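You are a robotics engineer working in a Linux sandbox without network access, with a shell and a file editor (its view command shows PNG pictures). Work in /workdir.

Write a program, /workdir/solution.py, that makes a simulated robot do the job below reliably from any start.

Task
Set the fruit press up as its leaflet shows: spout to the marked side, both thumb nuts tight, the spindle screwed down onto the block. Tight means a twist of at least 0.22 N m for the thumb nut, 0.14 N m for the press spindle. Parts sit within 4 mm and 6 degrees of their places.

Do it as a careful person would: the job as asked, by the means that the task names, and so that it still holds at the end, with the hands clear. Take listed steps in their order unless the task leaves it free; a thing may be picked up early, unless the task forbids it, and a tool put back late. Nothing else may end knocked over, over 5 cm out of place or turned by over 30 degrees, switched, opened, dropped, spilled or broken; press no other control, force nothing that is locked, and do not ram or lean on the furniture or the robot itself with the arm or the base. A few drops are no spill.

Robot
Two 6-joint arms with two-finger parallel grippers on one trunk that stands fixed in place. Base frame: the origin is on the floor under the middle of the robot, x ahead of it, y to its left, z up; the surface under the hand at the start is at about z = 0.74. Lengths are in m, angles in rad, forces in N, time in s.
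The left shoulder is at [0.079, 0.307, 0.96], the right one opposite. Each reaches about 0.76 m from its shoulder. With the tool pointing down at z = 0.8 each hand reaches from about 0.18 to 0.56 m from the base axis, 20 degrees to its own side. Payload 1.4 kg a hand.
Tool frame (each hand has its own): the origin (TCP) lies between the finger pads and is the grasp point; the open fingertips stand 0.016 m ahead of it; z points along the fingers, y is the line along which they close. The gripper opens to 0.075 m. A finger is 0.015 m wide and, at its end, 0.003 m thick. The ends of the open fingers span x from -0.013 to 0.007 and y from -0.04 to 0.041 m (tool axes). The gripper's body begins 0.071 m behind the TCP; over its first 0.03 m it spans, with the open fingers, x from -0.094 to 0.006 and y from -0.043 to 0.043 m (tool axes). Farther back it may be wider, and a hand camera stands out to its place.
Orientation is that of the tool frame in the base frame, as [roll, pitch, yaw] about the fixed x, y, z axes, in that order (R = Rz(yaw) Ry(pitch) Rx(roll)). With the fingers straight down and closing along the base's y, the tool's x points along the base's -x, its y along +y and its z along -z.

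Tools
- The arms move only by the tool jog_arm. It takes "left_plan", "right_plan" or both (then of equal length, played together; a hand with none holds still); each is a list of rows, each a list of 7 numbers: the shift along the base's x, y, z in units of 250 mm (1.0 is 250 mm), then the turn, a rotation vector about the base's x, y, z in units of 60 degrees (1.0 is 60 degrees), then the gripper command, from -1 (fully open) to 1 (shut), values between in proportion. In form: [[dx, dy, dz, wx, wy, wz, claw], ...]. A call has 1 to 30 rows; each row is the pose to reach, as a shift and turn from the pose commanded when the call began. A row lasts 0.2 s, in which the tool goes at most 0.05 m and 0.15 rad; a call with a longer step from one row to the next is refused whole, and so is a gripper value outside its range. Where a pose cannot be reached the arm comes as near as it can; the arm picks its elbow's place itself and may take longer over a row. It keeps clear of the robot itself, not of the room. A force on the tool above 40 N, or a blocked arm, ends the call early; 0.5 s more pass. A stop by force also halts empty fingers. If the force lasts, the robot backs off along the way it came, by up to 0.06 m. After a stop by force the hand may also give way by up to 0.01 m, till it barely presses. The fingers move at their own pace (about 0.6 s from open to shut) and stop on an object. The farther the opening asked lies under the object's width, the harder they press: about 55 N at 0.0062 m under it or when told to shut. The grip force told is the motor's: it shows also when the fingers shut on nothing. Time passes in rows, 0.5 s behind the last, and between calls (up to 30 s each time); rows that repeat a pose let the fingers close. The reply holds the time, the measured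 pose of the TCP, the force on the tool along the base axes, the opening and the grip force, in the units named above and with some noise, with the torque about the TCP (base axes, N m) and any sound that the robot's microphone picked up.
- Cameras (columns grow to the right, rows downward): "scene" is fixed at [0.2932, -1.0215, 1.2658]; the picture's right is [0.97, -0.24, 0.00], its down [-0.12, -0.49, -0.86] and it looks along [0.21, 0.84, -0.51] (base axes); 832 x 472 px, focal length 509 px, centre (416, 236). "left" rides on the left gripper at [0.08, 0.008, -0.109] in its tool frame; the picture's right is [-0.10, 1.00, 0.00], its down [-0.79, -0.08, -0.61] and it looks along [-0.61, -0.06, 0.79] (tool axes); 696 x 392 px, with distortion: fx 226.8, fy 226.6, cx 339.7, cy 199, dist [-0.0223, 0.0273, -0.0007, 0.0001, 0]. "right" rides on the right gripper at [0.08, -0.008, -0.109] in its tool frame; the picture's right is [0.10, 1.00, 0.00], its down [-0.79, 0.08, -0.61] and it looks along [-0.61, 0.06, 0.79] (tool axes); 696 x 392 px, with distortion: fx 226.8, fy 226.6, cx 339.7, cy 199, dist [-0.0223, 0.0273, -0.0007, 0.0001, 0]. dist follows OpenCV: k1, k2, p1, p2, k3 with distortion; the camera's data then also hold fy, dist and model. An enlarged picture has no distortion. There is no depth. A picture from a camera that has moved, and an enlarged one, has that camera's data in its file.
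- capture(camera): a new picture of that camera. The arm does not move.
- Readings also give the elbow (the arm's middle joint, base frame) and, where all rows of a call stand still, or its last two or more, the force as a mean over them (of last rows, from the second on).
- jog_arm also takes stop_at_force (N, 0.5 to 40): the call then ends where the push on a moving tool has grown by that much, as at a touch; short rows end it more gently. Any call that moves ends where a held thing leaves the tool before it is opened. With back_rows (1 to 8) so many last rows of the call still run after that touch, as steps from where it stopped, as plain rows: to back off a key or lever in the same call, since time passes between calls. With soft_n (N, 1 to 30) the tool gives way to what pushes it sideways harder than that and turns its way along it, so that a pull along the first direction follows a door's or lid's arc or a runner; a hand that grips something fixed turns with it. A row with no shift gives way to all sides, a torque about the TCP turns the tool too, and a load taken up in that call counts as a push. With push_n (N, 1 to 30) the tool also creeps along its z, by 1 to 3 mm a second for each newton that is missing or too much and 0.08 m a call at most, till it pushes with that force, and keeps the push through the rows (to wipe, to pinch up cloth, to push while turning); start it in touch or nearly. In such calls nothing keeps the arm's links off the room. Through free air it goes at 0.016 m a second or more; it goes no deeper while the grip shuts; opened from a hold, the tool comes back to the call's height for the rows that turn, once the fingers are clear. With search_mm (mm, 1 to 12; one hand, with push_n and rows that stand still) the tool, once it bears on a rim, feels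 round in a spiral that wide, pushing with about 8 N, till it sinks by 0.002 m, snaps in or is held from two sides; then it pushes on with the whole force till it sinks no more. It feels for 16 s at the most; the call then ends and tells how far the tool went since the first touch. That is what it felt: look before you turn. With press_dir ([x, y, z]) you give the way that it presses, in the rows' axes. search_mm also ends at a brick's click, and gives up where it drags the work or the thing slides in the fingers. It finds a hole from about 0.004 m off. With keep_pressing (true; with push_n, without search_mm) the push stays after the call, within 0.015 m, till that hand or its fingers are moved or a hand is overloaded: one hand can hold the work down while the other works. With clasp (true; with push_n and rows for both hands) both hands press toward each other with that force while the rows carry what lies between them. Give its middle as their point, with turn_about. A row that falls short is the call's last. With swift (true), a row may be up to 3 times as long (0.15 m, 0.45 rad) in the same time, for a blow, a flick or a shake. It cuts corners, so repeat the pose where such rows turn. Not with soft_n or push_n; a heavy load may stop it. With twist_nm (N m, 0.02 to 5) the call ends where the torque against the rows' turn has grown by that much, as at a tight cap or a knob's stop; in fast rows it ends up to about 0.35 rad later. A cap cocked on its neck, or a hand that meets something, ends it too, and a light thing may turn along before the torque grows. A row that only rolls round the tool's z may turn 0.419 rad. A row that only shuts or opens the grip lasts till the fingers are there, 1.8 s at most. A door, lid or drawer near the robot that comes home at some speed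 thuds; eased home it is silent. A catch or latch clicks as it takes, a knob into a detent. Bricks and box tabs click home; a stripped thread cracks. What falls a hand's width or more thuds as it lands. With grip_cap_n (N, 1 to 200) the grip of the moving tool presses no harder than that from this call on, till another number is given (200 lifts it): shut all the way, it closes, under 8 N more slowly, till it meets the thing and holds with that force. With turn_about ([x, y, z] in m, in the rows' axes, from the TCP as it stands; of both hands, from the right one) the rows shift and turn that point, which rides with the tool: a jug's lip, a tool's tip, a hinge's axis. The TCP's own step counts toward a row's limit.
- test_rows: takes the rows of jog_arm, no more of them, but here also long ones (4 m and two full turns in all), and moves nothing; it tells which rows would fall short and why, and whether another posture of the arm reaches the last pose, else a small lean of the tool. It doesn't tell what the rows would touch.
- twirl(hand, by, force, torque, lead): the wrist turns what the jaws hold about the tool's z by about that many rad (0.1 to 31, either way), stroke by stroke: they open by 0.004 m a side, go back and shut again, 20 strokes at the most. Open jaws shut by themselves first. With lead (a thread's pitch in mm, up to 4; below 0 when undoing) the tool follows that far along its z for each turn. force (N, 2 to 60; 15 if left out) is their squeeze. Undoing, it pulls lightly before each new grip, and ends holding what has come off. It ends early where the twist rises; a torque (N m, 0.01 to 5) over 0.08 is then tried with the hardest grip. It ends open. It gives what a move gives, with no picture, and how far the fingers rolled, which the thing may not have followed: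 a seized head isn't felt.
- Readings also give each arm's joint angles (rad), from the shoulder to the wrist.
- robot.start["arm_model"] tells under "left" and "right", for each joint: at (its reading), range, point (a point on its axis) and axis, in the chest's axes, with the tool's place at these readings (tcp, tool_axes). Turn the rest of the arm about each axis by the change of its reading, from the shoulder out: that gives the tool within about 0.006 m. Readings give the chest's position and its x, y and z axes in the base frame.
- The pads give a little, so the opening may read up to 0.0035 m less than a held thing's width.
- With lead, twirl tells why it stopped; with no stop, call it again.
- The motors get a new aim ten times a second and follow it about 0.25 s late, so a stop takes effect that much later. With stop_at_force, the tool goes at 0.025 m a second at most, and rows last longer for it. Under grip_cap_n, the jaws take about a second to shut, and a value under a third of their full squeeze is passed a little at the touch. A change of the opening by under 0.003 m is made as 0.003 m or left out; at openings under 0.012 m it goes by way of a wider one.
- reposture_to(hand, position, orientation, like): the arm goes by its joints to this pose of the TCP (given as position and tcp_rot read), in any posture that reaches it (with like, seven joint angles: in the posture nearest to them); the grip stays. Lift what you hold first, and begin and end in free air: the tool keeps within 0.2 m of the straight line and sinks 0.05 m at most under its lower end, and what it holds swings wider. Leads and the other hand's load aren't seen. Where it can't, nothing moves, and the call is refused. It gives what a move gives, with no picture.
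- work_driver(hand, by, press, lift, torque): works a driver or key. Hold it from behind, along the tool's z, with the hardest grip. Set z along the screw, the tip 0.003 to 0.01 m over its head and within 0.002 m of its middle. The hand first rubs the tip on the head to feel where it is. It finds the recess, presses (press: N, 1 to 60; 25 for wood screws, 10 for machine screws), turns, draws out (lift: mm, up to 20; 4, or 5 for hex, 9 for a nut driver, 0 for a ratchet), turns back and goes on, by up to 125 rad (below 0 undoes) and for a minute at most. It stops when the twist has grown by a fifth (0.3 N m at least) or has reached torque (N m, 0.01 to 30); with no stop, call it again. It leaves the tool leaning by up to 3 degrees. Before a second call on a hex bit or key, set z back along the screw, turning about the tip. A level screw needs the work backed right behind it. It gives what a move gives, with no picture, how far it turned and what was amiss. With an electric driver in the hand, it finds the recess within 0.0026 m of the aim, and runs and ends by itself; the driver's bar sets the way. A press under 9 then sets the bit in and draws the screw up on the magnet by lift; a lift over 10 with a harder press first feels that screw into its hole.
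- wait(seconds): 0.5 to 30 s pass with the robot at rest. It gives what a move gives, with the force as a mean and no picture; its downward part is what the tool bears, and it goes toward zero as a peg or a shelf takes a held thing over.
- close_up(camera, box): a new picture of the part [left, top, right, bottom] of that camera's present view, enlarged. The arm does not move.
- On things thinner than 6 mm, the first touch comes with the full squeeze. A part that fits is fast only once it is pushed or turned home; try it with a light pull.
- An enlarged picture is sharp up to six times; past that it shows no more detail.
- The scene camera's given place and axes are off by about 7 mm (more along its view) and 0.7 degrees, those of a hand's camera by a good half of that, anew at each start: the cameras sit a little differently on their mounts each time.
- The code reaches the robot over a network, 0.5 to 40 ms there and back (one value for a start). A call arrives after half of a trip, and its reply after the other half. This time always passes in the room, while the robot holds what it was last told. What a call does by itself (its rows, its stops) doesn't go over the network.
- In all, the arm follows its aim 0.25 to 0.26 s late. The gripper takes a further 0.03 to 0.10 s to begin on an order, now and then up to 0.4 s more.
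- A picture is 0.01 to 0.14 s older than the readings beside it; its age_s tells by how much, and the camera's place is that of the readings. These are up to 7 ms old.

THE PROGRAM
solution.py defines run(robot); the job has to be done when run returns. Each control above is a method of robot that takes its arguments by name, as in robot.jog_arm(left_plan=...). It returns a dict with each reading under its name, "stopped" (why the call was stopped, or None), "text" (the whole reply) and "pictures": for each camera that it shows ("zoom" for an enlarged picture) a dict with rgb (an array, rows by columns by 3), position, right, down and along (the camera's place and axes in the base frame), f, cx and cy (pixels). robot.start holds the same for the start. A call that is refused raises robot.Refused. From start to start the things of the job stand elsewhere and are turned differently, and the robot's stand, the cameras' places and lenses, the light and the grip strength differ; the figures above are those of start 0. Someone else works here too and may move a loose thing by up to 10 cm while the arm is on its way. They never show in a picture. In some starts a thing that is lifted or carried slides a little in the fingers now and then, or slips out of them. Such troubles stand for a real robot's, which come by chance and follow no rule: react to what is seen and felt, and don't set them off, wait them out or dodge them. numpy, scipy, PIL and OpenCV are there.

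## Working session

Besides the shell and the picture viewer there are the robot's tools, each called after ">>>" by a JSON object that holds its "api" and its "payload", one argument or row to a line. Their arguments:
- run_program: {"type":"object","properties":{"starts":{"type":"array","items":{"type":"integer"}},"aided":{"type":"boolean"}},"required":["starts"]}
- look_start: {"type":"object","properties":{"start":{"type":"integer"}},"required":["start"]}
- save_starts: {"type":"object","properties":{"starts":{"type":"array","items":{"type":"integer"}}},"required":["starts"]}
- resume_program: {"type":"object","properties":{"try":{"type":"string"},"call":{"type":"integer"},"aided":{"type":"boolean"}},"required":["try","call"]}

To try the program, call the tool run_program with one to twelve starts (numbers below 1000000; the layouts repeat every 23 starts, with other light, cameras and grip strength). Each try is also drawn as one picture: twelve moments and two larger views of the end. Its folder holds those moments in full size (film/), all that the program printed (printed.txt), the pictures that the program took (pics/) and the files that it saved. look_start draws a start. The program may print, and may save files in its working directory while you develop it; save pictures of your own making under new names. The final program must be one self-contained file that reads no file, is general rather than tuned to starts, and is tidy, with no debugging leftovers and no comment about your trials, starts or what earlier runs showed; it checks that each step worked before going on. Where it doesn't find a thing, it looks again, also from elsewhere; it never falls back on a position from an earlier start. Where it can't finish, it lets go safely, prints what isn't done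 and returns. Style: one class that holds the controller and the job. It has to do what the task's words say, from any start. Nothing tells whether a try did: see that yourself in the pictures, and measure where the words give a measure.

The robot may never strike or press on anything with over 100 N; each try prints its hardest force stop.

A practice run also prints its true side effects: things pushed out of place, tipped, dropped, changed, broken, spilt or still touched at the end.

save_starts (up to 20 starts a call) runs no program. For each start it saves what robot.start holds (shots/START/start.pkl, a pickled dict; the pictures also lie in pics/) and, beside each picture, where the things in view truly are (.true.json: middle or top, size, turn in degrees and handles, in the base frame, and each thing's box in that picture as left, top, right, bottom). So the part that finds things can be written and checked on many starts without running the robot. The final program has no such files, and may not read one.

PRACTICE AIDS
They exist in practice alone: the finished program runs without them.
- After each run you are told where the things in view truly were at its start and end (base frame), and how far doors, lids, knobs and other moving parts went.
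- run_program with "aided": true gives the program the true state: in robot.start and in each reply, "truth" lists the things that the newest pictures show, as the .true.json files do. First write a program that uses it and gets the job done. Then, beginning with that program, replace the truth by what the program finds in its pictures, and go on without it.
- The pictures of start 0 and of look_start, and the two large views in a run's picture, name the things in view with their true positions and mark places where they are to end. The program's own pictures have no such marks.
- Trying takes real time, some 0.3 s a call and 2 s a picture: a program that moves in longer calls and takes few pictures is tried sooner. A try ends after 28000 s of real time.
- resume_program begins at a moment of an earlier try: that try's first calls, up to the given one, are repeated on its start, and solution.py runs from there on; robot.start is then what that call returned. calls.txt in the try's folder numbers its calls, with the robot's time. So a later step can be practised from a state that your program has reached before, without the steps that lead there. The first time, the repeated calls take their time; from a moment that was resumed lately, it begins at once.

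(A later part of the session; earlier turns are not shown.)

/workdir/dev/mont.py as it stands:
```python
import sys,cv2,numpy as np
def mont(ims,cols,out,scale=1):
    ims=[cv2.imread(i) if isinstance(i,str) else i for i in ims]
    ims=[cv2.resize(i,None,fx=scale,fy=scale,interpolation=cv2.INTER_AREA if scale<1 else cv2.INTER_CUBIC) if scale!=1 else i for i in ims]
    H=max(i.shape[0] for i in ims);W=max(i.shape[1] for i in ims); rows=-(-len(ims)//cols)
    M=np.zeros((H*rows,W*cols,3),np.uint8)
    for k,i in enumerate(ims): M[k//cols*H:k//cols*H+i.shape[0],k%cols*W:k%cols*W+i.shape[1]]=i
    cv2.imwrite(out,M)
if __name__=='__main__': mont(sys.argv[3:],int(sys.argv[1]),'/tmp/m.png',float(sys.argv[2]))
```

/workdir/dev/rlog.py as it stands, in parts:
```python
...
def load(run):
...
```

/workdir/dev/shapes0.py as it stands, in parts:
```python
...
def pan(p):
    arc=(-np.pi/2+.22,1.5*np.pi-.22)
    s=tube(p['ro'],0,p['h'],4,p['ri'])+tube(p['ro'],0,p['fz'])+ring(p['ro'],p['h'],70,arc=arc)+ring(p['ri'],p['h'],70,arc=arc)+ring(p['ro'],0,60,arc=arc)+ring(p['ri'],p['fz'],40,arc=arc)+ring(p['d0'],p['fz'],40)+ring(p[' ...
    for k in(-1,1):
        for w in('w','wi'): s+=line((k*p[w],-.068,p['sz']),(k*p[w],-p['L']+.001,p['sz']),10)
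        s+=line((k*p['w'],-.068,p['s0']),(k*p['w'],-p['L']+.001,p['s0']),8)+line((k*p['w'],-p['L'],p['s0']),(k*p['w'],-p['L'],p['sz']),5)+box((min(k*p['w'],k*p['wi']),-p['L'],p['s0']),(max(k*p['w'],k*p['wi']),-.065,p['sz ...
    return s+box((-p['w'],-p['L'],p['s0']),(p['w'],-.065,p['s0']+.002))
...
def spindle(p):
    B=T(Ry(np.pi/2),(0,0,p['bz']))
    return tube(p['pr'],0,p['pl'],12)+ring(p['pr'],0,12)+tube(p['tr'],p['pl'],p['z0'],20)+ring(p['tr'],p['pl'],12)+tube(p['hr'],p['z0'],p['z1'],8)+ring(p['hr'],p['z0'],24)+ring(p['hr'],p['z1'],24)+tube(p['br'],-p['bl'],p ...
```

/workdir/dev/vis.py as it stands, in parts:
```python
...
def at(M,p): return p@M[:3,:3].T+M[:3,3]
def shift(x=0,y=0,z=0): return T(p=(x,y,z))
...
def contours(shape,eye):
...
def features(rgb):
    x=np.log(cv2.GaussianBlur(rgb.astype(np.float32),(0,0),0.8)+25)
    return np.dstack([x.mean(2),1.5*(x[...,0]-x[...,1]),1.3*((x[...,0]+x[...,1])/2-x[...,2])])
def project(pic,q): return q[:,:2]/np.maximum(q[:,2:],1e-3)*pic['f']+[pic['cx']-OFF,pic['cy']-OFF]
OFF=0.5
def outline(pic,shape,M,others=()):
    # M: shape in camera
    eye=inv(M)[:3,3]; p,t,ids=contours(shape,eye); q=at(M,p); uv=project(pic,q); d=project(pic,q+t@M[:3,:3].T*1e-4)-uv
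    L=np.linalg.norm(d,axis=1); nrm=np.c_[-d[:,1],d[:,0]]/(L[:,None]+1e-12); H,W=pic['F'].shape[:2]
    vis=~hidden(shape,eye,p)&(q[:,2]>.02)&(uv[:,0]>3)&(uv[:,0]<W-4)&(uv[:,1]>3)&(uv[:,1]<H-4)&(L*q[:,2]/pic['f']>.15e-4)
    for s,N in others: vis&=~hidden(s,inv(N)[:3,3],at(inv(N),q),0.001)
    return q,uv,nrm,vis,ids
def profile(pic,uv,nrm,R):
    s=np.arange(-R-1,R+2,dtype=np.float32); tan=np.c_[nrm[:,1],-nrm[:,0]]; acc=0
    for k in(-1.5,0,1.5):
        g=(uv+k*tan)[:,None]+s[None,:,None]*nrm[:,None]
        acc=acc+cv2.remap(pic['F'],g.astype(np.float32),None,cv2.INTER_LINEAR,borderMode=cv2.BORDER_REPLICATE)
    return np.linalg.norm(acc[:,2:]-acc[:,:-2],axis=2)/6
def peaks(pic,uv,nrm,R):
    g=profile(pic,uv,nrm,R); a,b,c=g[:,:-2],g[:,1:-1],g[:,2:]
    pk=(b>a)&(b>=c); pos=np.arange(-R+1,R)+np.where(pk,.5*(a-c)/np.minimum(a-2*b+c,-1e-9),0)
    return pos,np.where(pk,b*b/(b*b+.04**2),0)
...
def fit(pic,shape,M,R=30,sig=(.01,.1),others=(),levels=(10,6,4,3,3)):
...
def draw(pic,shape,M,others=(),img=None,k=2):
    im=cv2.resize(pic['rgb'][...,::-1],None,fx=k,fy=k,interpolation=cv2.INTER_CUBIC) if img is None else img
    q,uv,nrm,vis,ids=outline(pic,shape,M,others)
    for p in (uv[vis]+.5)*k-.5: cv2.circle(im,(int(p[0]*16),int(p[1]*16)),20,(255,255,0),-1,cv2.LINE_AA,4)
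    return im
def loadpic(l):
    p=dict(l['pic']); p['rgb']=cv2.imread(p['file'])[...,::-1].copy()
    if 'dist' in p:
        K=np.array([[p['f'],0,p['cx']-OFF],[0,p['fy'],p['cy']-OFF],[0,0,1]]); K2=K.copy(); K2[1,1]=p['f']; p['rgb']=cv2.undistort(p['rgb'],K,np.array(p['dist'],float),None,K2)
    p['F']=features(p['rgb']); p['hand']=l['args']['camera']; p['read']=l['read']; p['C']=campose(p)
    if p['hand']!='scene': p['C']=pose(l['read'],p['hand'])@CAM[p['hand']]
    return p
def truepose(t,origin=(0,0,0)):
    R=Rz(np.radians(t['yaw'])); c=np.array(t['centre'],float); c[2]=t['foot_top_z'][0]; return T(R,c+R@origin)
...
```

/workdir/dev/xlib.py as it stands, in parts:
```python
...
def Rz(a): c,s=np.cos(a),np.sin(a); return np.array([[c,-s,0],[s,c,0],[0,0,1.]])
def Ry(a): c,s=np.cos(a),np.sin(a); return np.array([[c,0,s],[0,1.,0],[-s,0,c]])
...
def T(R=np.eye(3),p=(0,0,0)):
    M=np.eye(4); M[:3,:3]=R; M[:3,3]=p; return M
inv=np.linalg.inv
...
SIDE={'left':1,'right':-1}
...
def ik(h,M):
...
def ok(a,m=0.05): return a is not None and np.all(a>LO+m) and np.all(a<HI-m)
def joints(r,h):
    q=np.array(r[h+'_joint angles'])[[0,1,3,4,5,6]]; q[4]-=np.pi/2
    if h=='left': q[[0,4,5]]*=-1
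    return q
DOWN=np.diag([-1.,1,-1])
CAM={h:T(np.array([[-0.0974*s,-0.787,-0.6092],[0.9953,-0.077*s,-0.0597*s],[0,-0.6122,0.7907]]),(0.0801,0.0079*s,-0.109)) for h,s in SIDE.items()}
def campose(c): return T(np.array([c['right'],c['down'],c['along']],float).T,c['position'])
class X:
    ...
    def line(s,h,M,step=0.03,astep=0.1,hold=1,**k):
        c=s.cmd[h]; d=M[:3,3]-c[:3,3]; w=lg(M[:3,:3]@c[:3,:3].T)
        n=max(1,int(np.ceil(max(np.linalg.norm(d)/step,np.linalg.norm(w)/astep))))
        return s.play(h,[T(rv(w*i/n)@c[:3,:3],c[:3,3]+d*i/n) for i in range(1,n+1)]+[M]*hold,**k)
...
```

View /tmp/m.png

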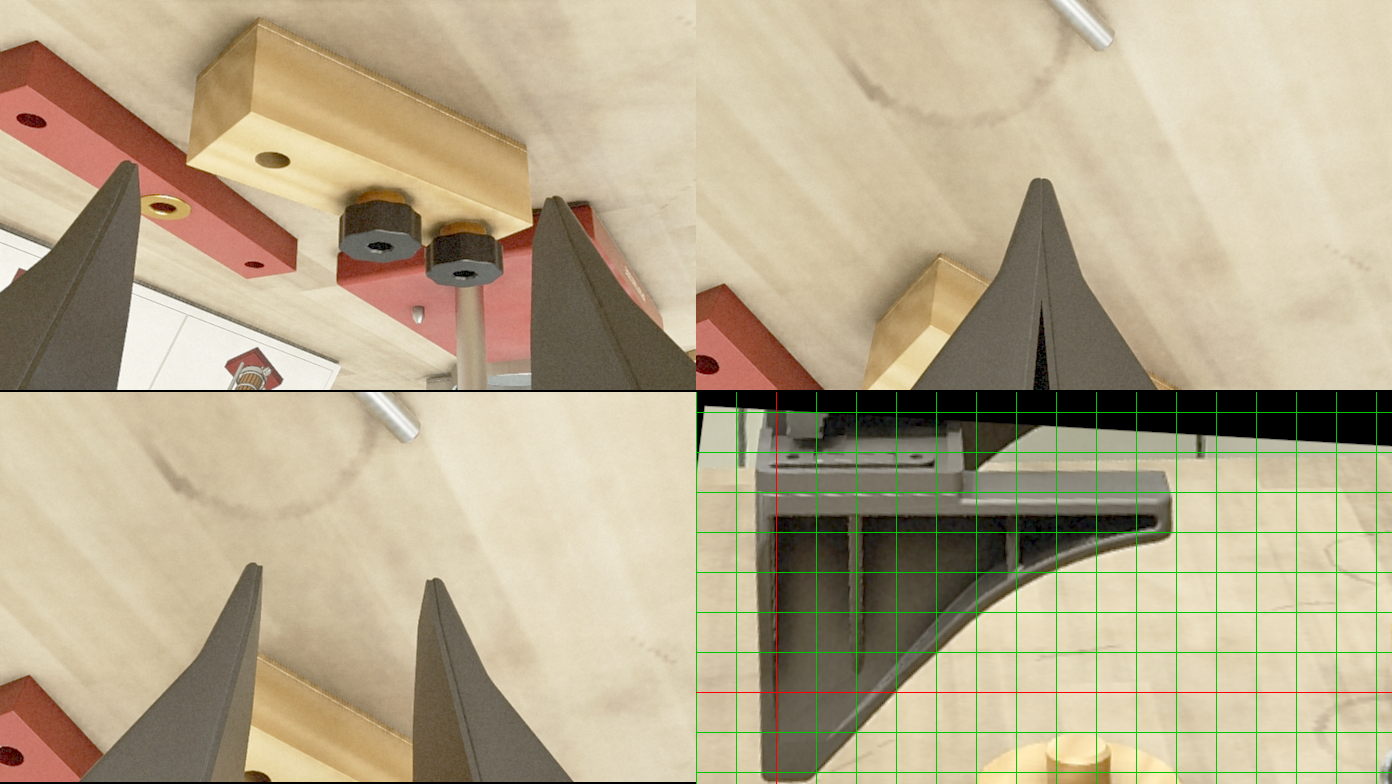

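```bash
cd /workdir/dev; cat > /tmp/a.py <<'E'
import sys; sys.path.insert(0,'/workdir/dev')
from shapes0 import *; import json
for z in (.93,.975):
  print('z',z)
  for r in (.34,.42,.46,.5,.53,.56,.6):
    o=[]
    for th in (0,10,20,30,40,50,60):
        g=[p for p in range(-180,180,3) if (lambda a: ok(a,.08) and a[2]>.55)(ik('right',T(Rz(np.radians(p))@Ry(-np.radians(th))@DOWN,(.06+r,-.3,z))@shift(0,0,-.008)))]
        o.append(f'{th}:{min(g)}..{max(g)}({len(g)*3})' if g else f'{th}:-')
    print(r,o)
for s in range(20):
    T_={}
    for c in ['scene','right','left']:
        for t in json.load(open(f'../shots/{s}/pics/000_{c}.true.json'))['things']: T_[(t['name'],tuple(t['centre']))]=t
    f=[t for k,t in T_.items() if k[0]=='press frame']
    if f: W=truepose(f[0]); print(s,[(k[0][:6],np.round(at(inv(W),np.array(k[1])),2).tolist()) for k in T_ if k[0] not in('press frame','thumb nut','cross beam','juice pan','packing block','press spindle','pressing plate','slatted press basket','spindle rest')],end='; ')
E
python3 /tmp/a.py
cat > /tmp/b.py <<'E'
import sys; sys.path.insert(0,'/workdir/dev')
from shapes0 import *; import json
from mont import mont
# leaflet corners from the scene pictures
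par,_=pickle.load(open('/tmp/fr.pkl','rb'))
for s in range(20):
    d=pickle.load(open(f'../shots/{s}/start.pkl','rb')); p=d['pictures']['scene']
    f=[t for c in ['scene','right','left'] for t in json.load(open(f'../shots/{s}/pics/000_{c}.true.json'))['things'] if t['name']=='press frame']
    W=truepose(f[0]) if f else T(Rz(-np.pi/2),(.495,-.25,.74))
    print(s,np.round(at(inv(W),p['position']),2),end=' ')
def ray(s,uv):
    d=pickle.load(open(f'../shots/{s}/start.pkl','rb')); p=d['pictures']['scene']; C=campose(p); return C[:3,3],C[:3,:3]@[(uv[0]-p['cx'])/p['f'],(uv[1]-p['cy'])/p['f'],1]
def onz(s,uv,z): o,d=ray(s,uv); return o+d*(z-o[2])/d[2]
print(); print('leaflet foot',onz(0,(490,200),.74),onz(0,(593,307),.74),'stand',onz(0,(688,289),.74))
a,b=onz(0,(490,200),.74),onz(0,(593,307),.74)
for uv,foot in(((563,82),a),((712,148),b)):
    o,d=ray(0,uv); print('top',o+d*(foot[1]-o[1])/d[1])
for z in(.87,.88,.89,.9): print(z,[np.round(onz(0,uv,z),3) for uv in((2,335),(222,303),(247,113))], onz(0,(143,262),z))
E
python3 /tmp/b.py
```

```text
z 0.93
0.34 ['0:-120..120(243)', '10:-114..114(231)', '20:-108..108(219)', '30:-102..102(207)', '40:-93..93(189)', '50:-87..87(177)', '60:-78..78(159)']
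0.42 ['0:-117..117(168)', '10:-114..114(231)', '20:-99..99(201)', '30:-93..93(189)', '40:-87..87(177)', '50:-84..84(171)', '60:-81..81(165)']
0.46 ['0:-117..117(42)', '10:-78..78(159)', '20:-84..84(171)', '30:-84..84(171)', '40:-81..81(165)', '50:-81..81(165)', '60:-78..78(159)']
0.5 ['0:-', '10:-', '20:-60..60(123)', '30:-72..72(147)', '40:-75..75(153)', '50:-75..75(153)', '60:-75..75(153)']
0.53 ['0:-', '10:-', '20:-', '30:-54..54(111)', '40:-66..66(135)', '50:-69..69(141)', '60:-72..72(147)']
0.56 ['0:-', '10:-', '20:-', '30:-27..27(57)', '40:-51..51(105)', '50:-60..60(123)', '60:-66..66(135)']
0.6 ['0:-', '10:-', '20:-', '30:-', '40:-30..30(63)', '50:-48..48(99)', '60:-57..57(117)']
z 0.975
0.34 ['0:-120..120(243)', '10:-114..114(231)', '20:-96..96(195)', '30:-90..90(183)', '40:-84..84(171)', '50:-81..81(165)', '60:-75..75(153)']
0.42 ['0:-', '10:-60..60(123)', '20:-75..75(153)', '30:-78..78(159)', '40:-78..78(159)', '50:-78..78(159)', '60:-75..75(153)']
0.46 ['0:-', '10:-', '20:-60..60(123)', '30:-69..69(141)', '40:-72..72(147)', '50:-75..75(153)', '60:-75..75(153)']
0.5 ['0:-', '10:-', '20:-6..6(15)', '30:-57..57(117)', '40:-66..66(135)', '50:-69..69(141)', '60:-72..72(147)']
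0.53 ['0:-', '10:-', '20:-', '30:-36..36(75)', '40:-54..54(111)', '50:-63..63(129)', '60:-69..69(141)']
0.56 ['0:-', '10:-', '20:-', '30:-', '40:-42..42(87)', '50:-54..54(111)', '60:-60..60(123)']
0.6 ['0:-', '10:-', '20:-', '30:-', '40:-', '50:-39..39(81)', '60:-51..51(105)']
0 [('clay s', [-0.86, -0.44, 0.22])]; 1 []; 2 []; 3 []; 4 []; 5 []; 6 []; 7 []; 9 []; 10 []; 11 []; 12 []; 13 []; 14 []; 15 []; 16 []; 17 []; 18 []; 19 []; 0 [ 0.87 -0.2   0.53] 1 [ 0.87 -0.28  0.44] 2 [ 0.96 -0.5   0.46] 3 [ 1.24 -0.4   0.47] 4 [ 0.79 -0.53  0.33] 5 [ 0.98 -0.22  0.37] 6 [ 0.82 -0.54  0.32] 7 [ 0.78 -0.53  0.52] 8 [ 0.84 -0.31  0.41] 9 [-0.8  -0.66  0.52] 10 [ 1.48 -0.74  0.73] 11 [ 1.22 -1.15  0.66] 12 [ 0.87 -0.52  0.55] 13 [ 1.2  -0.5   0.72] 14 [ 0.77 -0.56  0.49] 15 [ 0.93 -0.37  0.45] 16 [ 1.42 -0.88  0.71] 17 [ 0.91 -0.14  0.48] 18 [0.98 0.08 0.51] 19 [ 1.38 -1.08  0.45] 
leaflet foot [ 0.7149 -0.0343  0.74  ] [ 0.7362 -0.4472  0.74  ] stand [ 0.9223 -0.4421  0.74  ]
top [ 0.8588 -0.0343  1.0009]
top [ 0.8757 -0.4472  1.0031]
0.87 [array([-0.062, -0.471,  0.87 ]), array([ 0.18, -0.47,  0.87]), array([0.181, 0.353, 0.87 ])] [ 0.064  -0.3451  0.87  ]
0.88 [array([-0.053, -0.485,  0.88 ]), array([ 0.182, -0.484,  0.88 ]), array([0.183, 0.318, 0.88 ])] [ 0.0698 -0.3622  0.88  ]
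0.89 [array([-0.044, -0.499,  0.89 ]), array([ 0.185, -0.498,  0.89 ]), array([0.186, 0.283, 0.89 ])] [ 0.0756 -0.3793  0.89  ]
0.9 [array([-0.035, -0.513,  0.9  ]), array([ 0.188, -0.512,  0.9  ]), array([0.189, 0.248, 0.9  ])] [ 0.0814 -0.3963  0.9   ]
```

```bash
cd /workdir
cd dev; cat > /tmp/a.py <<'E'
import sys; sys.path.insert(0,'/workdir/dev')
from shapes0 import *; from rlog import load; from mont import mont
from scipy.optimize import least_squares
log=load('005'); P=[loadpic(l) for l in log if l['tag']=='fingers']; Wd=[p['read']['right_grip_width'] for p in P]; print(Wd)
p0=dict(t0=.003,t1=.008,z1=-.008,t2=.018,xb0=-.005,xb1=-.026,xf=.006,xf1=.007,zt=.016,zb=.016)
def fing(p,w):
    s=[]
    for k in(-1,1):
        f=lambda x,y,z:(x,k*(w/2+y),z)
        s+=line(f(p['xf'],p['t0'],.015),f(p['xf1'],p['t1'],p['z1']),16)+line(f(p['xf1'],p['t1'],p['z1']),f(.007,p['t2'],-.03),16)+line(f(p['xf'],.0007,p['zt']),f(p['xf'],.0023,p['zt']),3)
        if w>.025: s+=line(f(p['xb0'],0,.015),f(p['xb1'],0,-.005),16)+line(f(.004,0,p['zb']),f(-.003,0,p['zb']),5)
    return s
M=inv(CAM['right']); M,_=fit(P[0],fing(p0,Wd[0]),M,45,sig=(.005,.001)); print((CAM['right']@M)[:3,3])
free=['t0','t1','z1','t2','xb0','xb1','zb']; x=np.zeros(3+len(free)); M0=M
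def un(x): return {**p0,**{k:p0[k]+v for k,v in zip(free,x[3:])}},M0@shift(*x[:3])
for L in (14,10,8,6,4,3,3):
    p,M=un(x); obs=[]
    for q,w in zip(P,Wd):
        _,uv,n,vis,_=outline(q,fing(p,w),M); pos,st=peaks(q,uv,n,L+2); g=profile(q,uv,n,L+2)[:,1:-1]; k=(g*(st>0)*np.exp(-.5*(pos/L)**2)).argmax(1); i=np.arange(len(k)); obs.append((uv+n*pos[i,k][:,None],n,vis&(st[i,k]>.5)))
    def res(x):
        p,M=un(x); return np.concatenate([((project(q,at(M,contours(fing(p,w),np.zeros(3))[0]))-o[0])*o[1]).sum(1)[o[2]] for q,w,o in zip(P,Wd,obs)]+[x[3:]/.004])
    r=least_squares(res,x,loss='soft_l1',x_scale=.001); x=r.x
p,M=un(x); print({k:round(float(v)*1000,2) for k,v in p.items()},(CAM['right']@M)[:3,3],np.median(abs(r.fun)))
mont([draw(P[i],fing(p,Wd[i]),M,k=1) for i in (0,3)],2,'/tmp/m.png')
for h in SIDE:
  o=[]
  for s in range(20):
    d=pickle.load(open(f'../shots/{s}/start.pkl','rb')); q=dict(d['pictures'][h]); K=np.array([[q['f'],0,q['cx']-OFF],[0,q['fy'],q['cy']-OFF],[0,0,1]]); q['F']=features(cv2.undistort(q['rgb'],K,np.array(q['dist'],float)))
    M,sc=fit(q,fing(p,.075),inv(CAM[h]),14,sig=(.005,.001),levels=(5,4,3,2,2)); o.append([*(CAM[h]@M)[:3,3]*1000,sc])
  o=np.array(o); print(h,np.median(o,0),o.std(0),abs(o).max(0),o[:,3].min())
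E
python3 /tmp/a.py
```

```text
[0.075, 0.0, 0.015, 0.03, 0.045, 0.06, 0.075]
[-0.0044 -0.0004 -0.0054]
{'t0': 3.5, 't1': 7.35, 'z1': -14.51, 't2': 13.3, 'xb0': -2.52, 'xb1': -20.93, 'xf': 6.0, 'xf1': 7.0, 'zt': 16.0, 'zb': 13.88} [-0.0054 -0.0004 -0.003 ] 0.33862515611835325
left [-0.1671  0.3462 -1.775   0.8074] [3.0619 1.7937 3.6285 0.08  ] [7.2203 2.9725 8.2404 0.9373] 0.5958510727212692
right [-0.5191  1.0516 -1.0068  0.8063] [3.5842 2.3169 3.7701 0.0905] [5.8553 4.5242 6.463  0.9641] 0.577661407494766
```

View /tmp/m.png

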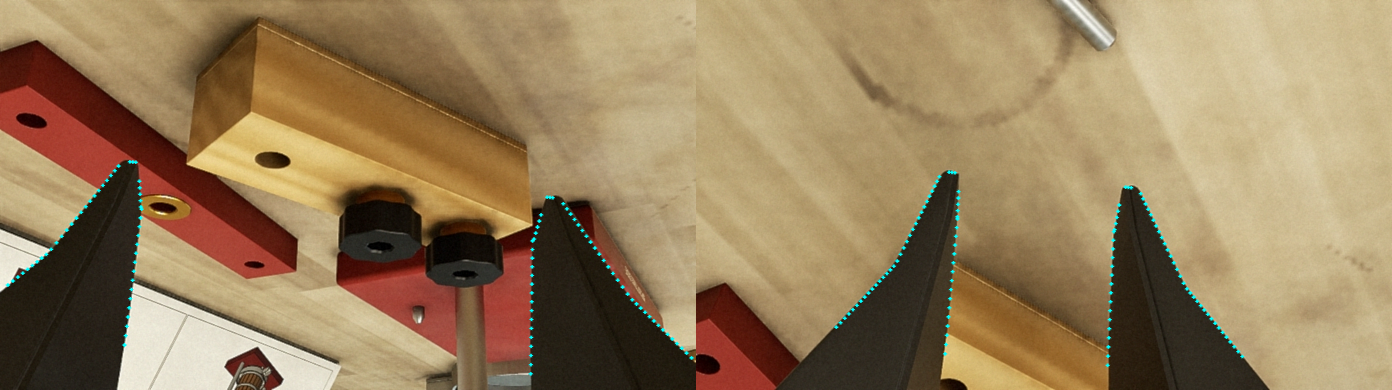

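```bash
mkdir -p /workdir/src; cd /workdir/src; cat > a_geometry.py <<'E'
"""Sets the fruit press up: pan, basket, plate, block, beam, thumb nuts, spindle.

The hand cameras find each part by matching its outline. The press frame serves as the
reference that corrects the arms' readings. One hand works while the other one watches.
Poses are 4 x 4 matrices in the base frame; a part's origin is the middle of its foot.
"""
import cv2
import numpy as np
from numpy.linalg import inv, norm
from scipy.optimize import least_squares
from scipy.sparse.csgraph import dijkstra
from scipy.spatial import ConvexHull
from scipy.spatial.transform import Rotation

PI = np.pi
EYE = np.eye(4)
TABLE_Z = 0.74
SIDE = {"left": 1, "right": -1}
OTHER = {"left": "right", "right": "left"}


# Poses. All of these also take stacks of poses.

def shift(x=0.0, y=0.0, z=0.0):
    offsets = np.stack(np.broadcast_arrays(x, y, z), -1)
    pose = np.zeros(offsets.shape[:-1] + (4, 4)) + EYE
    pose[..., :3, 3] = offsets
    return pose


def turn(axis, angle):
    i, j = {"x": (1, 2), "y": (2, 0), "z": (0, 1)}[axis]
    pose = np.zeros(np.shape(angle) + (4, 4)) + EYE
    pose[..., i, i] = pose[..., j, j] = np.cos(angle)
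    pose[..., j, i] = np.sin(angle)
    pose[..., i, j] = -np.sin(angle)
    return pose


def rigid(rotation, position):
    pose = shift(*np.moveaxis(np.asarray(position, float), -1, 0))
    pose[..., :3, :3] = rotation
    return pose


def apply(pose, points):
    return np.atleast_2d(points) @ np.swapaxes(pose[..., :3, :3], -1, -2) + pose[..., None, :3, 3]


def nudge(pose, delta):
    """The pose shifted by delta[:3] and turned about its own origin by delta[3:]."""
    spin = Rotation.from_rotvec(delta[..., 3:]).as_matrix()
    return rigid(spin @ pose[..., :3, :3], pose[..., :3, 3] + delta[..., :3])


def gap(start, end):
    """The nudge that leads from start to end."""
    spin = end[..., :3, :3] @ np.swapaxes(start[..., :3, :3], -1, -2)
    return np.concatenate([(end - start)[..., :3, 3], Rotation.from_matrix(spin).as_rotvec()], -1)


def blend(start, end, count):
    return nudge(start, np.linspace(0, 1, count)[:, None] * gap(start, end))


def yaw_of(pose):
    return np.arctan2(pose[1, 0], pose[0, 0])


def lean_of(pose):
    return np.arccos(np.clip(pose[2, 2], -1, 1))


def wrap(angle, period=2 * PI):
    return (angle + period / 2) % period - period / 2


def unit(vectors):
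    return vectors / (norm(vectors, axis=-1, keepdims=True) + 1e-12)


def carried(covariance, lever):
    """The covariance of a pose, told for a point at this lever from its origin."""
    jacobian = np.eye(6)
    jacobian[:3, 3:] = np.cross(np.eye(3), lever).T
    return jacobian @ covariance @ jacobian.T


def spread(across, up, lean, yaw):
    return np.diag(np.square([across, across, up, lean, lean, yaw]))


# Shapes: edges that a camera can match, and solids that block a hand or a view.

def ring(radius, z, count, place=EYE, arc=(0, 2 * PI), lobes=0.0):
    angles = arc[0] + (arc[1] - arc[0]) * (np.arange(count)[:, None] + [0.5, 0.501]) / count
    radii = radius + lobes * np.cos(8 * angles)
    pairs = apply(place, np.stack([radii * np.cos(angles), radii * np.sin(angles), 0 * angles + z], -1))
    return [("edge", pairs[:, 0], unit(pairs[:, 1] - pairs[:, 0]))]


def line(start, end, count, place=EYE):
    start, end = apply(place, [start, end])
    points = start + (np.arange(count)[:, None] + 0.5) / count * (end - start)
    return [("edge", points, np.tile(unit(end - start), (count, 1)))]


def tube(radius, low, high, count=0, place=EYE, bore=-1.0):
    """A cylinder along z, with count points on each of its two outlines."""
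    return [("tube", inv(place), radius, low, high, bore, count)]


def hull(corners):
    corners = np.array(corners, float)
    mesh = ConvexHull(corners)
    return [("hull", np.unique(mesh.equations.round(7), axis=0), corners[mesh.simplices])]


def box(low, high, counts=None):
    spans = np.array([low, high], float).T
    corners = [(x, y, z) for x in spans[0] for y in spans[1] for z in spans[2]]
    parts = hull(corners)
    for axis, count in enumerate(counts or ()):
        for corner in corners:
            if count and corner[axis] == low[axis]:
                inset = np.eye(3)[axis] * 0.003
                parts += line(corner + inset, np.where(inset > 0, high, corner) - inset, count)
    return parts


def skin(solid):
    """Balls (x, y, z, radius) that stand for a solid when it is checked for clearance."""
    if solid[0] == "hull":
        sides = [(triangle[i - 1], triangle[i]) for triangle in solid[2] for i in range(3)]
        points = np.vstack([np.linspace(a, b, int(norm(b - a) / 0.012) + 2) for a, b in sides])
        points = np.vstack([solid[2].reshape(-1, 3), points])
        points = points[np.unique((points / 0.011).round(), axis=0, return_index=True)[1]]
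        points = np.unique(np.vstack([solid[2].reshape(-1, 3), points]), axis=0)
        return np.c_[points, np.zeros(len(points))]
    _, local, radius, low, high, _, _ = solid
    if high - low > 2.2 * radius:
        heights = np.linspace(low + radius, high - radius, int((high - low) / radius) + 1)
        return np.c_[apply(inv(local), np.outer(heights, [0, 0, 1])), 0 * heights + radius]
    heights = np.linspace(low, high, int((high - low) / 0.03) + 2)
    points = np.vstack([ring(radius, z, int(radius * 450) + 4, inv(local))[0][1] for z in heights])
    return np.c_[points, np.zeros(len(points))]


def shape(parts):
    edges = [part for part in parts if part[0] == "edge"] or [("edge", np.zeros((0, 3)), np.zeros((0, 3)))]
    solids = [part for part in parts if part[0] != "edge"]
    points = np.vstack([edge[1] for edge in edges])
    balls = np.vstack([skin(solid) for solid in solids]) if solids else np.c_[points, 0 * points[:, 0]]
    middle = (balls[:, :3].min(0) + balls[:, :3].max(0)) / 2
    return dict(points=points, tangents=np.vstack([edge[2] for edge in edges]), solids=solids, balls=balls,
                middle=middle, radius=(norm(balls[:, :3] - middle, axis=1) + balls[:, 3]).max())


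def distance(form, points):
    """How far points (in the shape's axes) are from the shape; below zero inside it."""
    result = np.full(len(points), np.inf)
    for solid in form["solids"]:
        if solid[0] == "hull":
            away = (points @ solid[1][:, :3].T + solid[1][:, 3]).max(1)
        else:
            _, local, radius, low, high, bore, _ = solid
            x, y, z = apply(local, points).T
            sides = np.array([np.maximum(np.hypot(x, y) - radius, bore - np.hypot(x, y)),
                              np.maximum(low - z, z - high)])
            away = np.hypot(*np.maximum(sides, 0)) + np.minimum(sides.max(0), 0)
        result = np.minimum(result, away)
    return result


def hidden(form, eye, points, pad):
    """Which points (in the shape's axes) the shape, grown by pad, hides from the eye."""
    result = np.zeros(len(points), bool)
    for solid in form["solids"]:
        if solid[0] == "hull":
            outside = points @ solid[1][:, :3].T + solid[1][:, 3] - pad
            rate = (eye - points) @ solid[1][:, :3].T + 1e-12
            enter = np.where(rate < 0, -outside / rate, 0).max(1)
            leave = np.where(rate > 0, -outside / rate, 1).min(1)
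            result |= np.maximum(enter, 0) < np.minimum(leave, 1)
        else:
            _, local, radius, low, high, bore, _ = solid
            start = apply(local, points)
            ray = apply(local, eye) - start + 1e-12
            ends = np.clip((np.array([[low - pad], [high + pad]]) - start[:, 2]) / ray[:, 2], 0, 1)
            enter, leave = ends.min(0), ends.max(0)
            nearest = -(start[:, :2] * ray[:, :2]).sum(1) / (ray[:, :2] ** 2).sum(1)
            steps = np.array([np.clip(nearest, enter, leave), enter, leave])
            off_axis = norm(start[:, :2] + steps[..., None] * ray[:, :2], axis=2)
            result |= (enter < leave) & (off_axis[0] < radius + pad) & (off_axis[1:].max(0) > bore - pad)
    return result


def contours(form, eye):
    """Points and tangents of the shape's edges, with the outlines of its cylinders for this eye."""
    points, tangents = [form["points"]], [form["tangents"]]
    for solid in form["solids"]:
        if solid[0] == "tube" and solid[6]:
            _, local, radius, low, high, _, count = solid
            x, y, _ = apply(local, eye)[0]
            angles = np.arctan2(y, x) + np.repeat([-1, 1], count) * np.arccos(radius / max(np.hypot(x, y), radius))
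            heights = np.tile(low + (high - low) * (np.arange(count) + 0.5) / count, 2)
            points.append(apply(inv(local), np.c_[radius * np.cos(angles), radius * np.sin(angles), heights]))
            tangents.append(np.tile(local[2, :3], (2 * count, 1)))
    return np.vstack(points), np.vstack(tangents)


E
cat > c_arm.py <<'E'
# The arm. Joints: base, shoulder, elbow, wrist pitch, wrist swing, roll.

LINKS = (("z", (0.02, 0, 0)), ("y", (0, 0, 0.264)), ("y", (-0.06, 0, 0.245)),
         ("y", (0, 0, 0.074)), ("x", (0, 0, 0)), ("z", (0.044, 0, 0.1663)))
LOWEST = np.array([-2.5, -1.536, 0.48, -1.536, -1.45, -2.059])
HIGHEST = np.array([2.5, 2.059, 3.054, 1.536, 1.45, 2.059])
FULL_GAPE = 0.075
PINCH = np.array([-0.001, 0, 0.009])


def finger(side):
    tip = [(0.006, 0, 0.016), (-0.004, 0, 0.016), (0.006, 0.0035, 0.016), (-0.004, 0.003, 0.016)]
    knee = [(0.007, 0, -0.0145), (-0.034, 0, -0.0145), (0.007, 0.0074, -0.0145), (-0.034, 0.007, -0.0145)]
    root = [(0.007, 0.003, -0.066), (0.007, 0.027, -0.066), (0.007, 0.022, -0.05), (-0.094, 0, -0.066),
            (-0.094, 0.018, -0.066), (-0.094, 0, -0.046), (-0.094, 0.018, -0.046), (-0.045, 0.027, -0.066)]
    return shape(hull(np.multiply(tip + knee, [1, side, 1])) + hull(np.multiply(knee + root, [1, side, 1])))


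def fingertips():
    """The outlines of the open fingers as the hand's camera sees them."""
    strokes = [((0.006, 0.0035, 0.015), (0.007, 0.00735, -0.0145), 20),
               ((0.007, 0.00735, -0.0145), (0.007, 0.0133, -0.03), 12),
               ((-0.0025, 0, 0.015), (-0.0209, 0, -0.005), 16),
               ((0.006, 0.0007, 0.016), (0.006, 0.0023, 0.016), 4)]
    return shape([edge for side in (-1, 1) for start, end, count in strokes
                  for edge in line(start, end, count, np.diag([1, side, 1, 1]) @ shift(y=FULL_GAPE / 2))])


ACROSS = turn("y", PI / 2)
FINGERS = {side: finger(side) for side in (-1, 1)}
FINGERTIPS = fingertips()
ARM_SHAPES = {
    2: shape(tube(0.035, 0.02, 0.27, place=shift(x=-0.06))),
    3: shape(tube(0.036, -0.04, 0.06) + tube(0.038, -0.115, -0.02, place=shift(z=0.07) @ ACROSS)),
    6: shape(box((-0.094, -0.043, -0.086), (0.006, 0.043, -0.06)) + tube(0.03, -0.2, -0.075, place=shift(x=-0.044))
             + tube(0.018, -0.125, -0.075, place=shift(x=-0.086))
             + tube(0.008, -0.02, 0.08, place=shift(z=-0.116) @ ACROSS)),
}
CAMERA_SHAPE = shape(box((-0.015, -0.014, -0.026), (0.015, 0.014, 0.001)))
TRUNK = shape(box((-0.08, -0.46, 0.8), (0.183, 0.46, 0.868)) + tube(0.035, 0.8, 1.6, place=shift(x=-0.02)))


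def links(hand, joints):
    """The frames of the six joints and of the tool."""
    pose, frames = shift(0.06, 0.3 * SIDE[hand], 0.96), []
    for index, (axis, reach) in enumerate(LINKS):
        frames.append(pose @ turn(axis, joints[..., index]))
        pose = frames[-1] @ shift(*reach)
    return frames + [pose]


def solve(hand, tool):
    """The joint angles for a tool pose; the elbow comes out straight where it is out of reach."""
    wrist = apply(tool, -np.array(LINKS[5][1]))[..., 0, :] - [0.06, 0.3 * SIDE[hand], 0.96]
    base = np.arctan2(wrist[..., 1], wrist[..., 0])
    axes = turn("z", -base) @ tool
    pitch = np.arctan2(axes[..., 0, 2], axes[..., 2, 2]) % (2 * PI)
    out = np.hypot(wrist[..., 0], wrist[..., 1]) - 0.02 - 0.074 * np.sin(pitch)
    up = wrist[..., 2] - 0.074 * np.cos(pitch)
    upper, fore = 0.264, np.hypot(0.06, 0.245)
    bend = np.arccos(np.clip((out ** 2 + up ** 2 - upper ** 2 - fore ** 2) / (2 * upper * fore), -1, 1))
    shoulder = np.arctan2(out, up) - np.arctan2(fore * np.sin(bend), upper + fore * np.cos(bend))
    elbow = bend + np.arctan2(0.06, 0.245)
    return np.stack([base, shoulder, elbow, pitch - shoulder - elbow, -np.arcsin(np.clip(axes[..., 1, 2], -1, 1)),
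                     np.arctan2(axes[..., 1, 0], axes[..., 1, 1])], -1)


def slack(joints):
    return np.minimum(joints - LOWEST, HIGHEST - joints).min(-1)


def levers(frames):
    """The lever of the hand's weight about each joint."""
    weight = apply(frames[5], (0, 0, 0.04))[..., 0, :]
    return np.stack([-np.cross(frame[..., :3, "xyz".index(axis)], weight - frame[..., :3, 3])[..., 2]
                     for frame, (axis, _) in zip(frames, LINKS)], -1)


def pinch(point, heading, tilt):
    """The tool pose that pinches a point, jaws level, the fingers tilted toward the heading."""
    return shift(*point) @ turn("z", heading) @ turn("y", PI - np.asarray(tilt)) @ shift(*-PINCH)


E
cat > d_vision.py <<'E'
# Matching a shape's edges to a picture.

def features(rgb):
    """Brightness and two colour differences, on a log scale so that the light matters little."""
    red, green, blue = cv2.split(np.log(cv2.GaussianBlur(rgb.astype(np.float32), (0, 0), 0.8) + 25))
    return np.dstack([(red + green + blue) / 3, 1.5 * (red - green), 1.3 * ((red + green) / 2 - blue)])


def project(picture, points):
    local = apply(inv(picture["pose"]), points)
    return local[..., :2] / np.maximum(local[..., 2:], 1e-3) * picture["f"] + picture["centre"]


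def sample(image, pixels):
    return cv2.remap(image, pixels.astype(np.float32), None, cv2.INTER_LINEAR, borderMode=cv2.BORDER_REPLICATE)


def in_view(picture, pixels):
    return ((pixels > 3) & (pixels < np.array(picture["rgb"].shape[1::-1]) - 4)).all(-1)


def blocked(bodies, eye, points, pad=0.001):
    result = np.zeros(len(points), bool)
    rays = unit(points - eye)
    for form, pose in bodies:
        middle = apply(pose, form["middle"])[0] - eye
        near = np.flatnonzero(middle @ middle - np.maximum(rays @ middle, 0) ** 2 < (form["radius"] + 0.005) ** 2)
        if len(near):
            local = inv(pose)
            result[near] |= hidden(form, apply(local, eye)[0], apply(local, points[near]), pad)
    return result


def outline(picture, form, pose, bodies):
    """The edge points of a shape that the picture shows: places, pixels and normals."""
    eye = picture["pose"][:3, 3]
    points, tangents = contours(form, apply(inv(pose), eye)[0])
    points, tangents = apply(pose, points), tangents @ pose[:3, :3].T
    pixels = project(picture, points)
    seen = in_view(picture, pixels) & (abs((tangents * unit(points - eye)).sum(1)) < 0.985)
    seen[seen] = ~(blocked([(form, pose)], eye, points[seen], -0.0004) | blocked(bodies, eye, points[seen]))
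    along = unit(project(picture, points[seen] + 1e-4 * tangents[seen]) - pixels[seen])
    return points[seen], pixels[seen], along[:, ::-1] * [-1, 1]


def crossings(picture, pixels, normals, reach):
    """Where edges cross each normal within reach (pixels), and how clear they are (0 to 1)."""
    track = pixels[:, None] + np.arange(-reach - 2, reach + 3)[:, None] * normals[:, None]
    sideways = (normals[:, ::-1] * [1.5, -1.5])[:, None]
    profile = sum(sample(picture["features"], track + k * sideways) for k in (-1, 0, 1))
    slope = norm(profile[:, 2:] - profile[:, :-2], axis=2) / 6
    before, here, after = slope[:, :-2], slope[:, 1:-1], slope[:, 2:]
    peak = (here > before) & (here >= after)
    places = np.arange(-reach, reach + 1) + peak * 0.5 * (before - after) / np.minimum(before - 2 * here + after, -1e-9)
    return places, peak * here ** 2 / (here ** 2 + 0.04 ** 2)


def edge_tensor(picture, blur):
    image = cv2.GaussianBlur(picture["features"], (0, 0), blur)
    across, down = (cv2.Sobel(image, -1, dx, 1 - dx) * max(1, blur) / 8 for dx in (1, 0))
    tensor = np.dstack([(across * across).sum(2), (across * down).sum(2), (down * down).sum(2)])
    total = tensor[..., :1] + tensor[..., 2:]
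    return tensor / np.sqrt((total + 1e-9) * (total + 0.04 ** 2))


def slide(picture, form, pose, bodies, reach):
    """Shifts a pose across the view, by up to reach (m), to where its outline lies on edges best."""
    points, pixels, normals = outline(picture, form, pose, bodies)
    if len(points) < 12:
        return pose
    scale = picture["f"] / apply(inv(picture["pose"]), points)[:, 2].mean()
    stride = max(1.0, reach * scale / 22)
    steps = np.arange(-22, 23) * stride
    steps = np.stack(np.meshgrid(steps, steps), -1).reshape(-1, 2)
    steps = steps[norm(steps, axis=1) <= reach * scale + 1]
    some = slice(None, None, len(points) // 250 + 1)
    tensor = sample(edge_tensor(picture, 0.7 * stride), pixels[some, None] + steps)
    x, y = normals[some].T[..., None]
    match = np.square(tensor[..., 0] * x * x + 2 * tensor[..., 1] * x * y + tensor[..., 2] * y * y).mean(0)
    best = steps[np.argmax(match * (1 - 0.1 * (norm(steps, axis=1) / (reach * scale + 1)) ** 2))]
    eye, middle = picture["pose"][:3, 3], points.mean(0)
    moved = middle + picture["pose"][:3, :2] @ best / scale
    return shift(*(eye + unit(moved - eye) * norm(middle - eye) - middle)) @ pose


def match(pictures, form, guess, doubt, bodies=(), reach=0.0, widths=(9, 6, 4, 3, 2, 2)):
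    """Fits a shape's pose to the edges in pictures, given a guess and its covariance.

    Gives the pose, its covariance and the share of its outline that lies on edges.
    """
    pose = slide(pictures[0], form, guess, bodies, reach) if reach else guess
    prior = inv(doubt)
    for width in widths:
        rows = []
        for picture in pictures:
            points, pixels, normals = outline(picture, form, pose, bodies)
            if len(points):
                local = apply(inv(picture["pose"]), points)
                slope = np.c_[normals, -(normals * local[:, :2]).sum(1) / local[:, 2]] * picture["f"] / local[:, 2:]
                slope = slope @ picture["pose"][:3, :3].T
                rows.append((np.c_[slope, np.cross(points - pose[:3, 3], slope)],
                             *crossings(picture, pixels, normals, width + 2)))
        if sum(len(row[0]) for row in rows) < 20:
            return guess, doubt, 0.0
        jacobian, places, strengths = (np.vstack(column) for column in zip(*rows))
        step, pull = np.zeros(6), prior @ gap(pose, guess)
        for sigma in width / np.array([2, 2.5, 3]):
            misses = places - (jacobian @ step)[:, None]
            weights = strengths * np.exp(-0.5 * (misses / sigma) ** 2)
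            weights /= (weights.sum(1, keepdims=True) + 0.15) * 9 * sigma ** 2
            information = jacobian.T @ (jacobian * weights.sum(1, keepdims=True)) + prior
            step = np.linalg.solve(information, jacobian.T @ (weights * places).sum(1) + pull)
        pose = nudge(pose, step)
    tolerance = np.maximum(1.0, 0.0003 * norm(jacobian[:, :3], axis=1, keepdims=True))
    return pose, inv(information), (strengths * np.exp(-0.5 * (misses / tolerance) ** 2)).max(1).mean()


E
cat > b_parts.py <<'E'
# The parts of the press. The frame's x runs through its posts; the spout's side is -y.

POST_X, POST_TOP, STUD_TOP, BASE_TOP = 0.088, 0.152, 0.187, 0.02
BEAM_TOP = 0.02
BAR_Z = 0.087
BAR = shift(z=BAR_Z) @ turn("y", PI / 2)


def frame_shape():
    parts = box((-0.1112, -0.079, 0), (0.1112, 0.079, BASE_TOP), (30, 24, 2))
    for post in shift(x=np.array([-POST_X, POST_X])):
        parts += (tube(0.008, BASE_TOP, POST_TOP, 20, post) + ring(0.008, BASE_TOP, 12, post)
                  + ring(0.008, POST_TOP, 12, post) + tube(0.0045, POST_TOP, STUD_TOP - 0.002, 10, post))
    return shape(parts)


E
python3 - <<'E'
src=''.join(open('/workdir/src/'+f).read() for f in ['a_geometry.py','b_parts.py','c_arm.py','d_vision.py'])
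import time; t=time.time(); exec(src); print(time.time()-t)
print([len(s['balls']) for s in [*FINGERS.values(),*ARM_SHAPES.values(),CAMERA_SHAPE,TRUNK]])
q=np.array([[.3,.2,1.5,1,.3,-.4]]*2); print(solve('left',links('left',q)[6]),levers(links('left',q))); print(pinch((0,0,0),0,.3).round(3))
E
```

```text
0.5208899974822998
[112, 112, 8, 6, 141, 26, 756]
[[ 0.3  0.2  1.5  1.   0.3 -0.4]
 [ 0.3  0.2  1.5  1.   0.3 -0.4]] [[-0.00000000e+00  3.51095026e-01  2.98646323e-01  4.79577749e-02
  -1.06868634e-02  3.46944695e-18]
 [-0.00000000e+00  3.51095026e-01  2.98646323e-01  4.79577749e-02
  -1.06868634e-02  3.46944695e-18]]
[[-0.955  0.     0.296 -0.004]
 [ 0.     1.     0.     0.   ]
 [-0.296  0.    -0.955  0.008]
 [ 0.     0.     0.     1.   ]]
```

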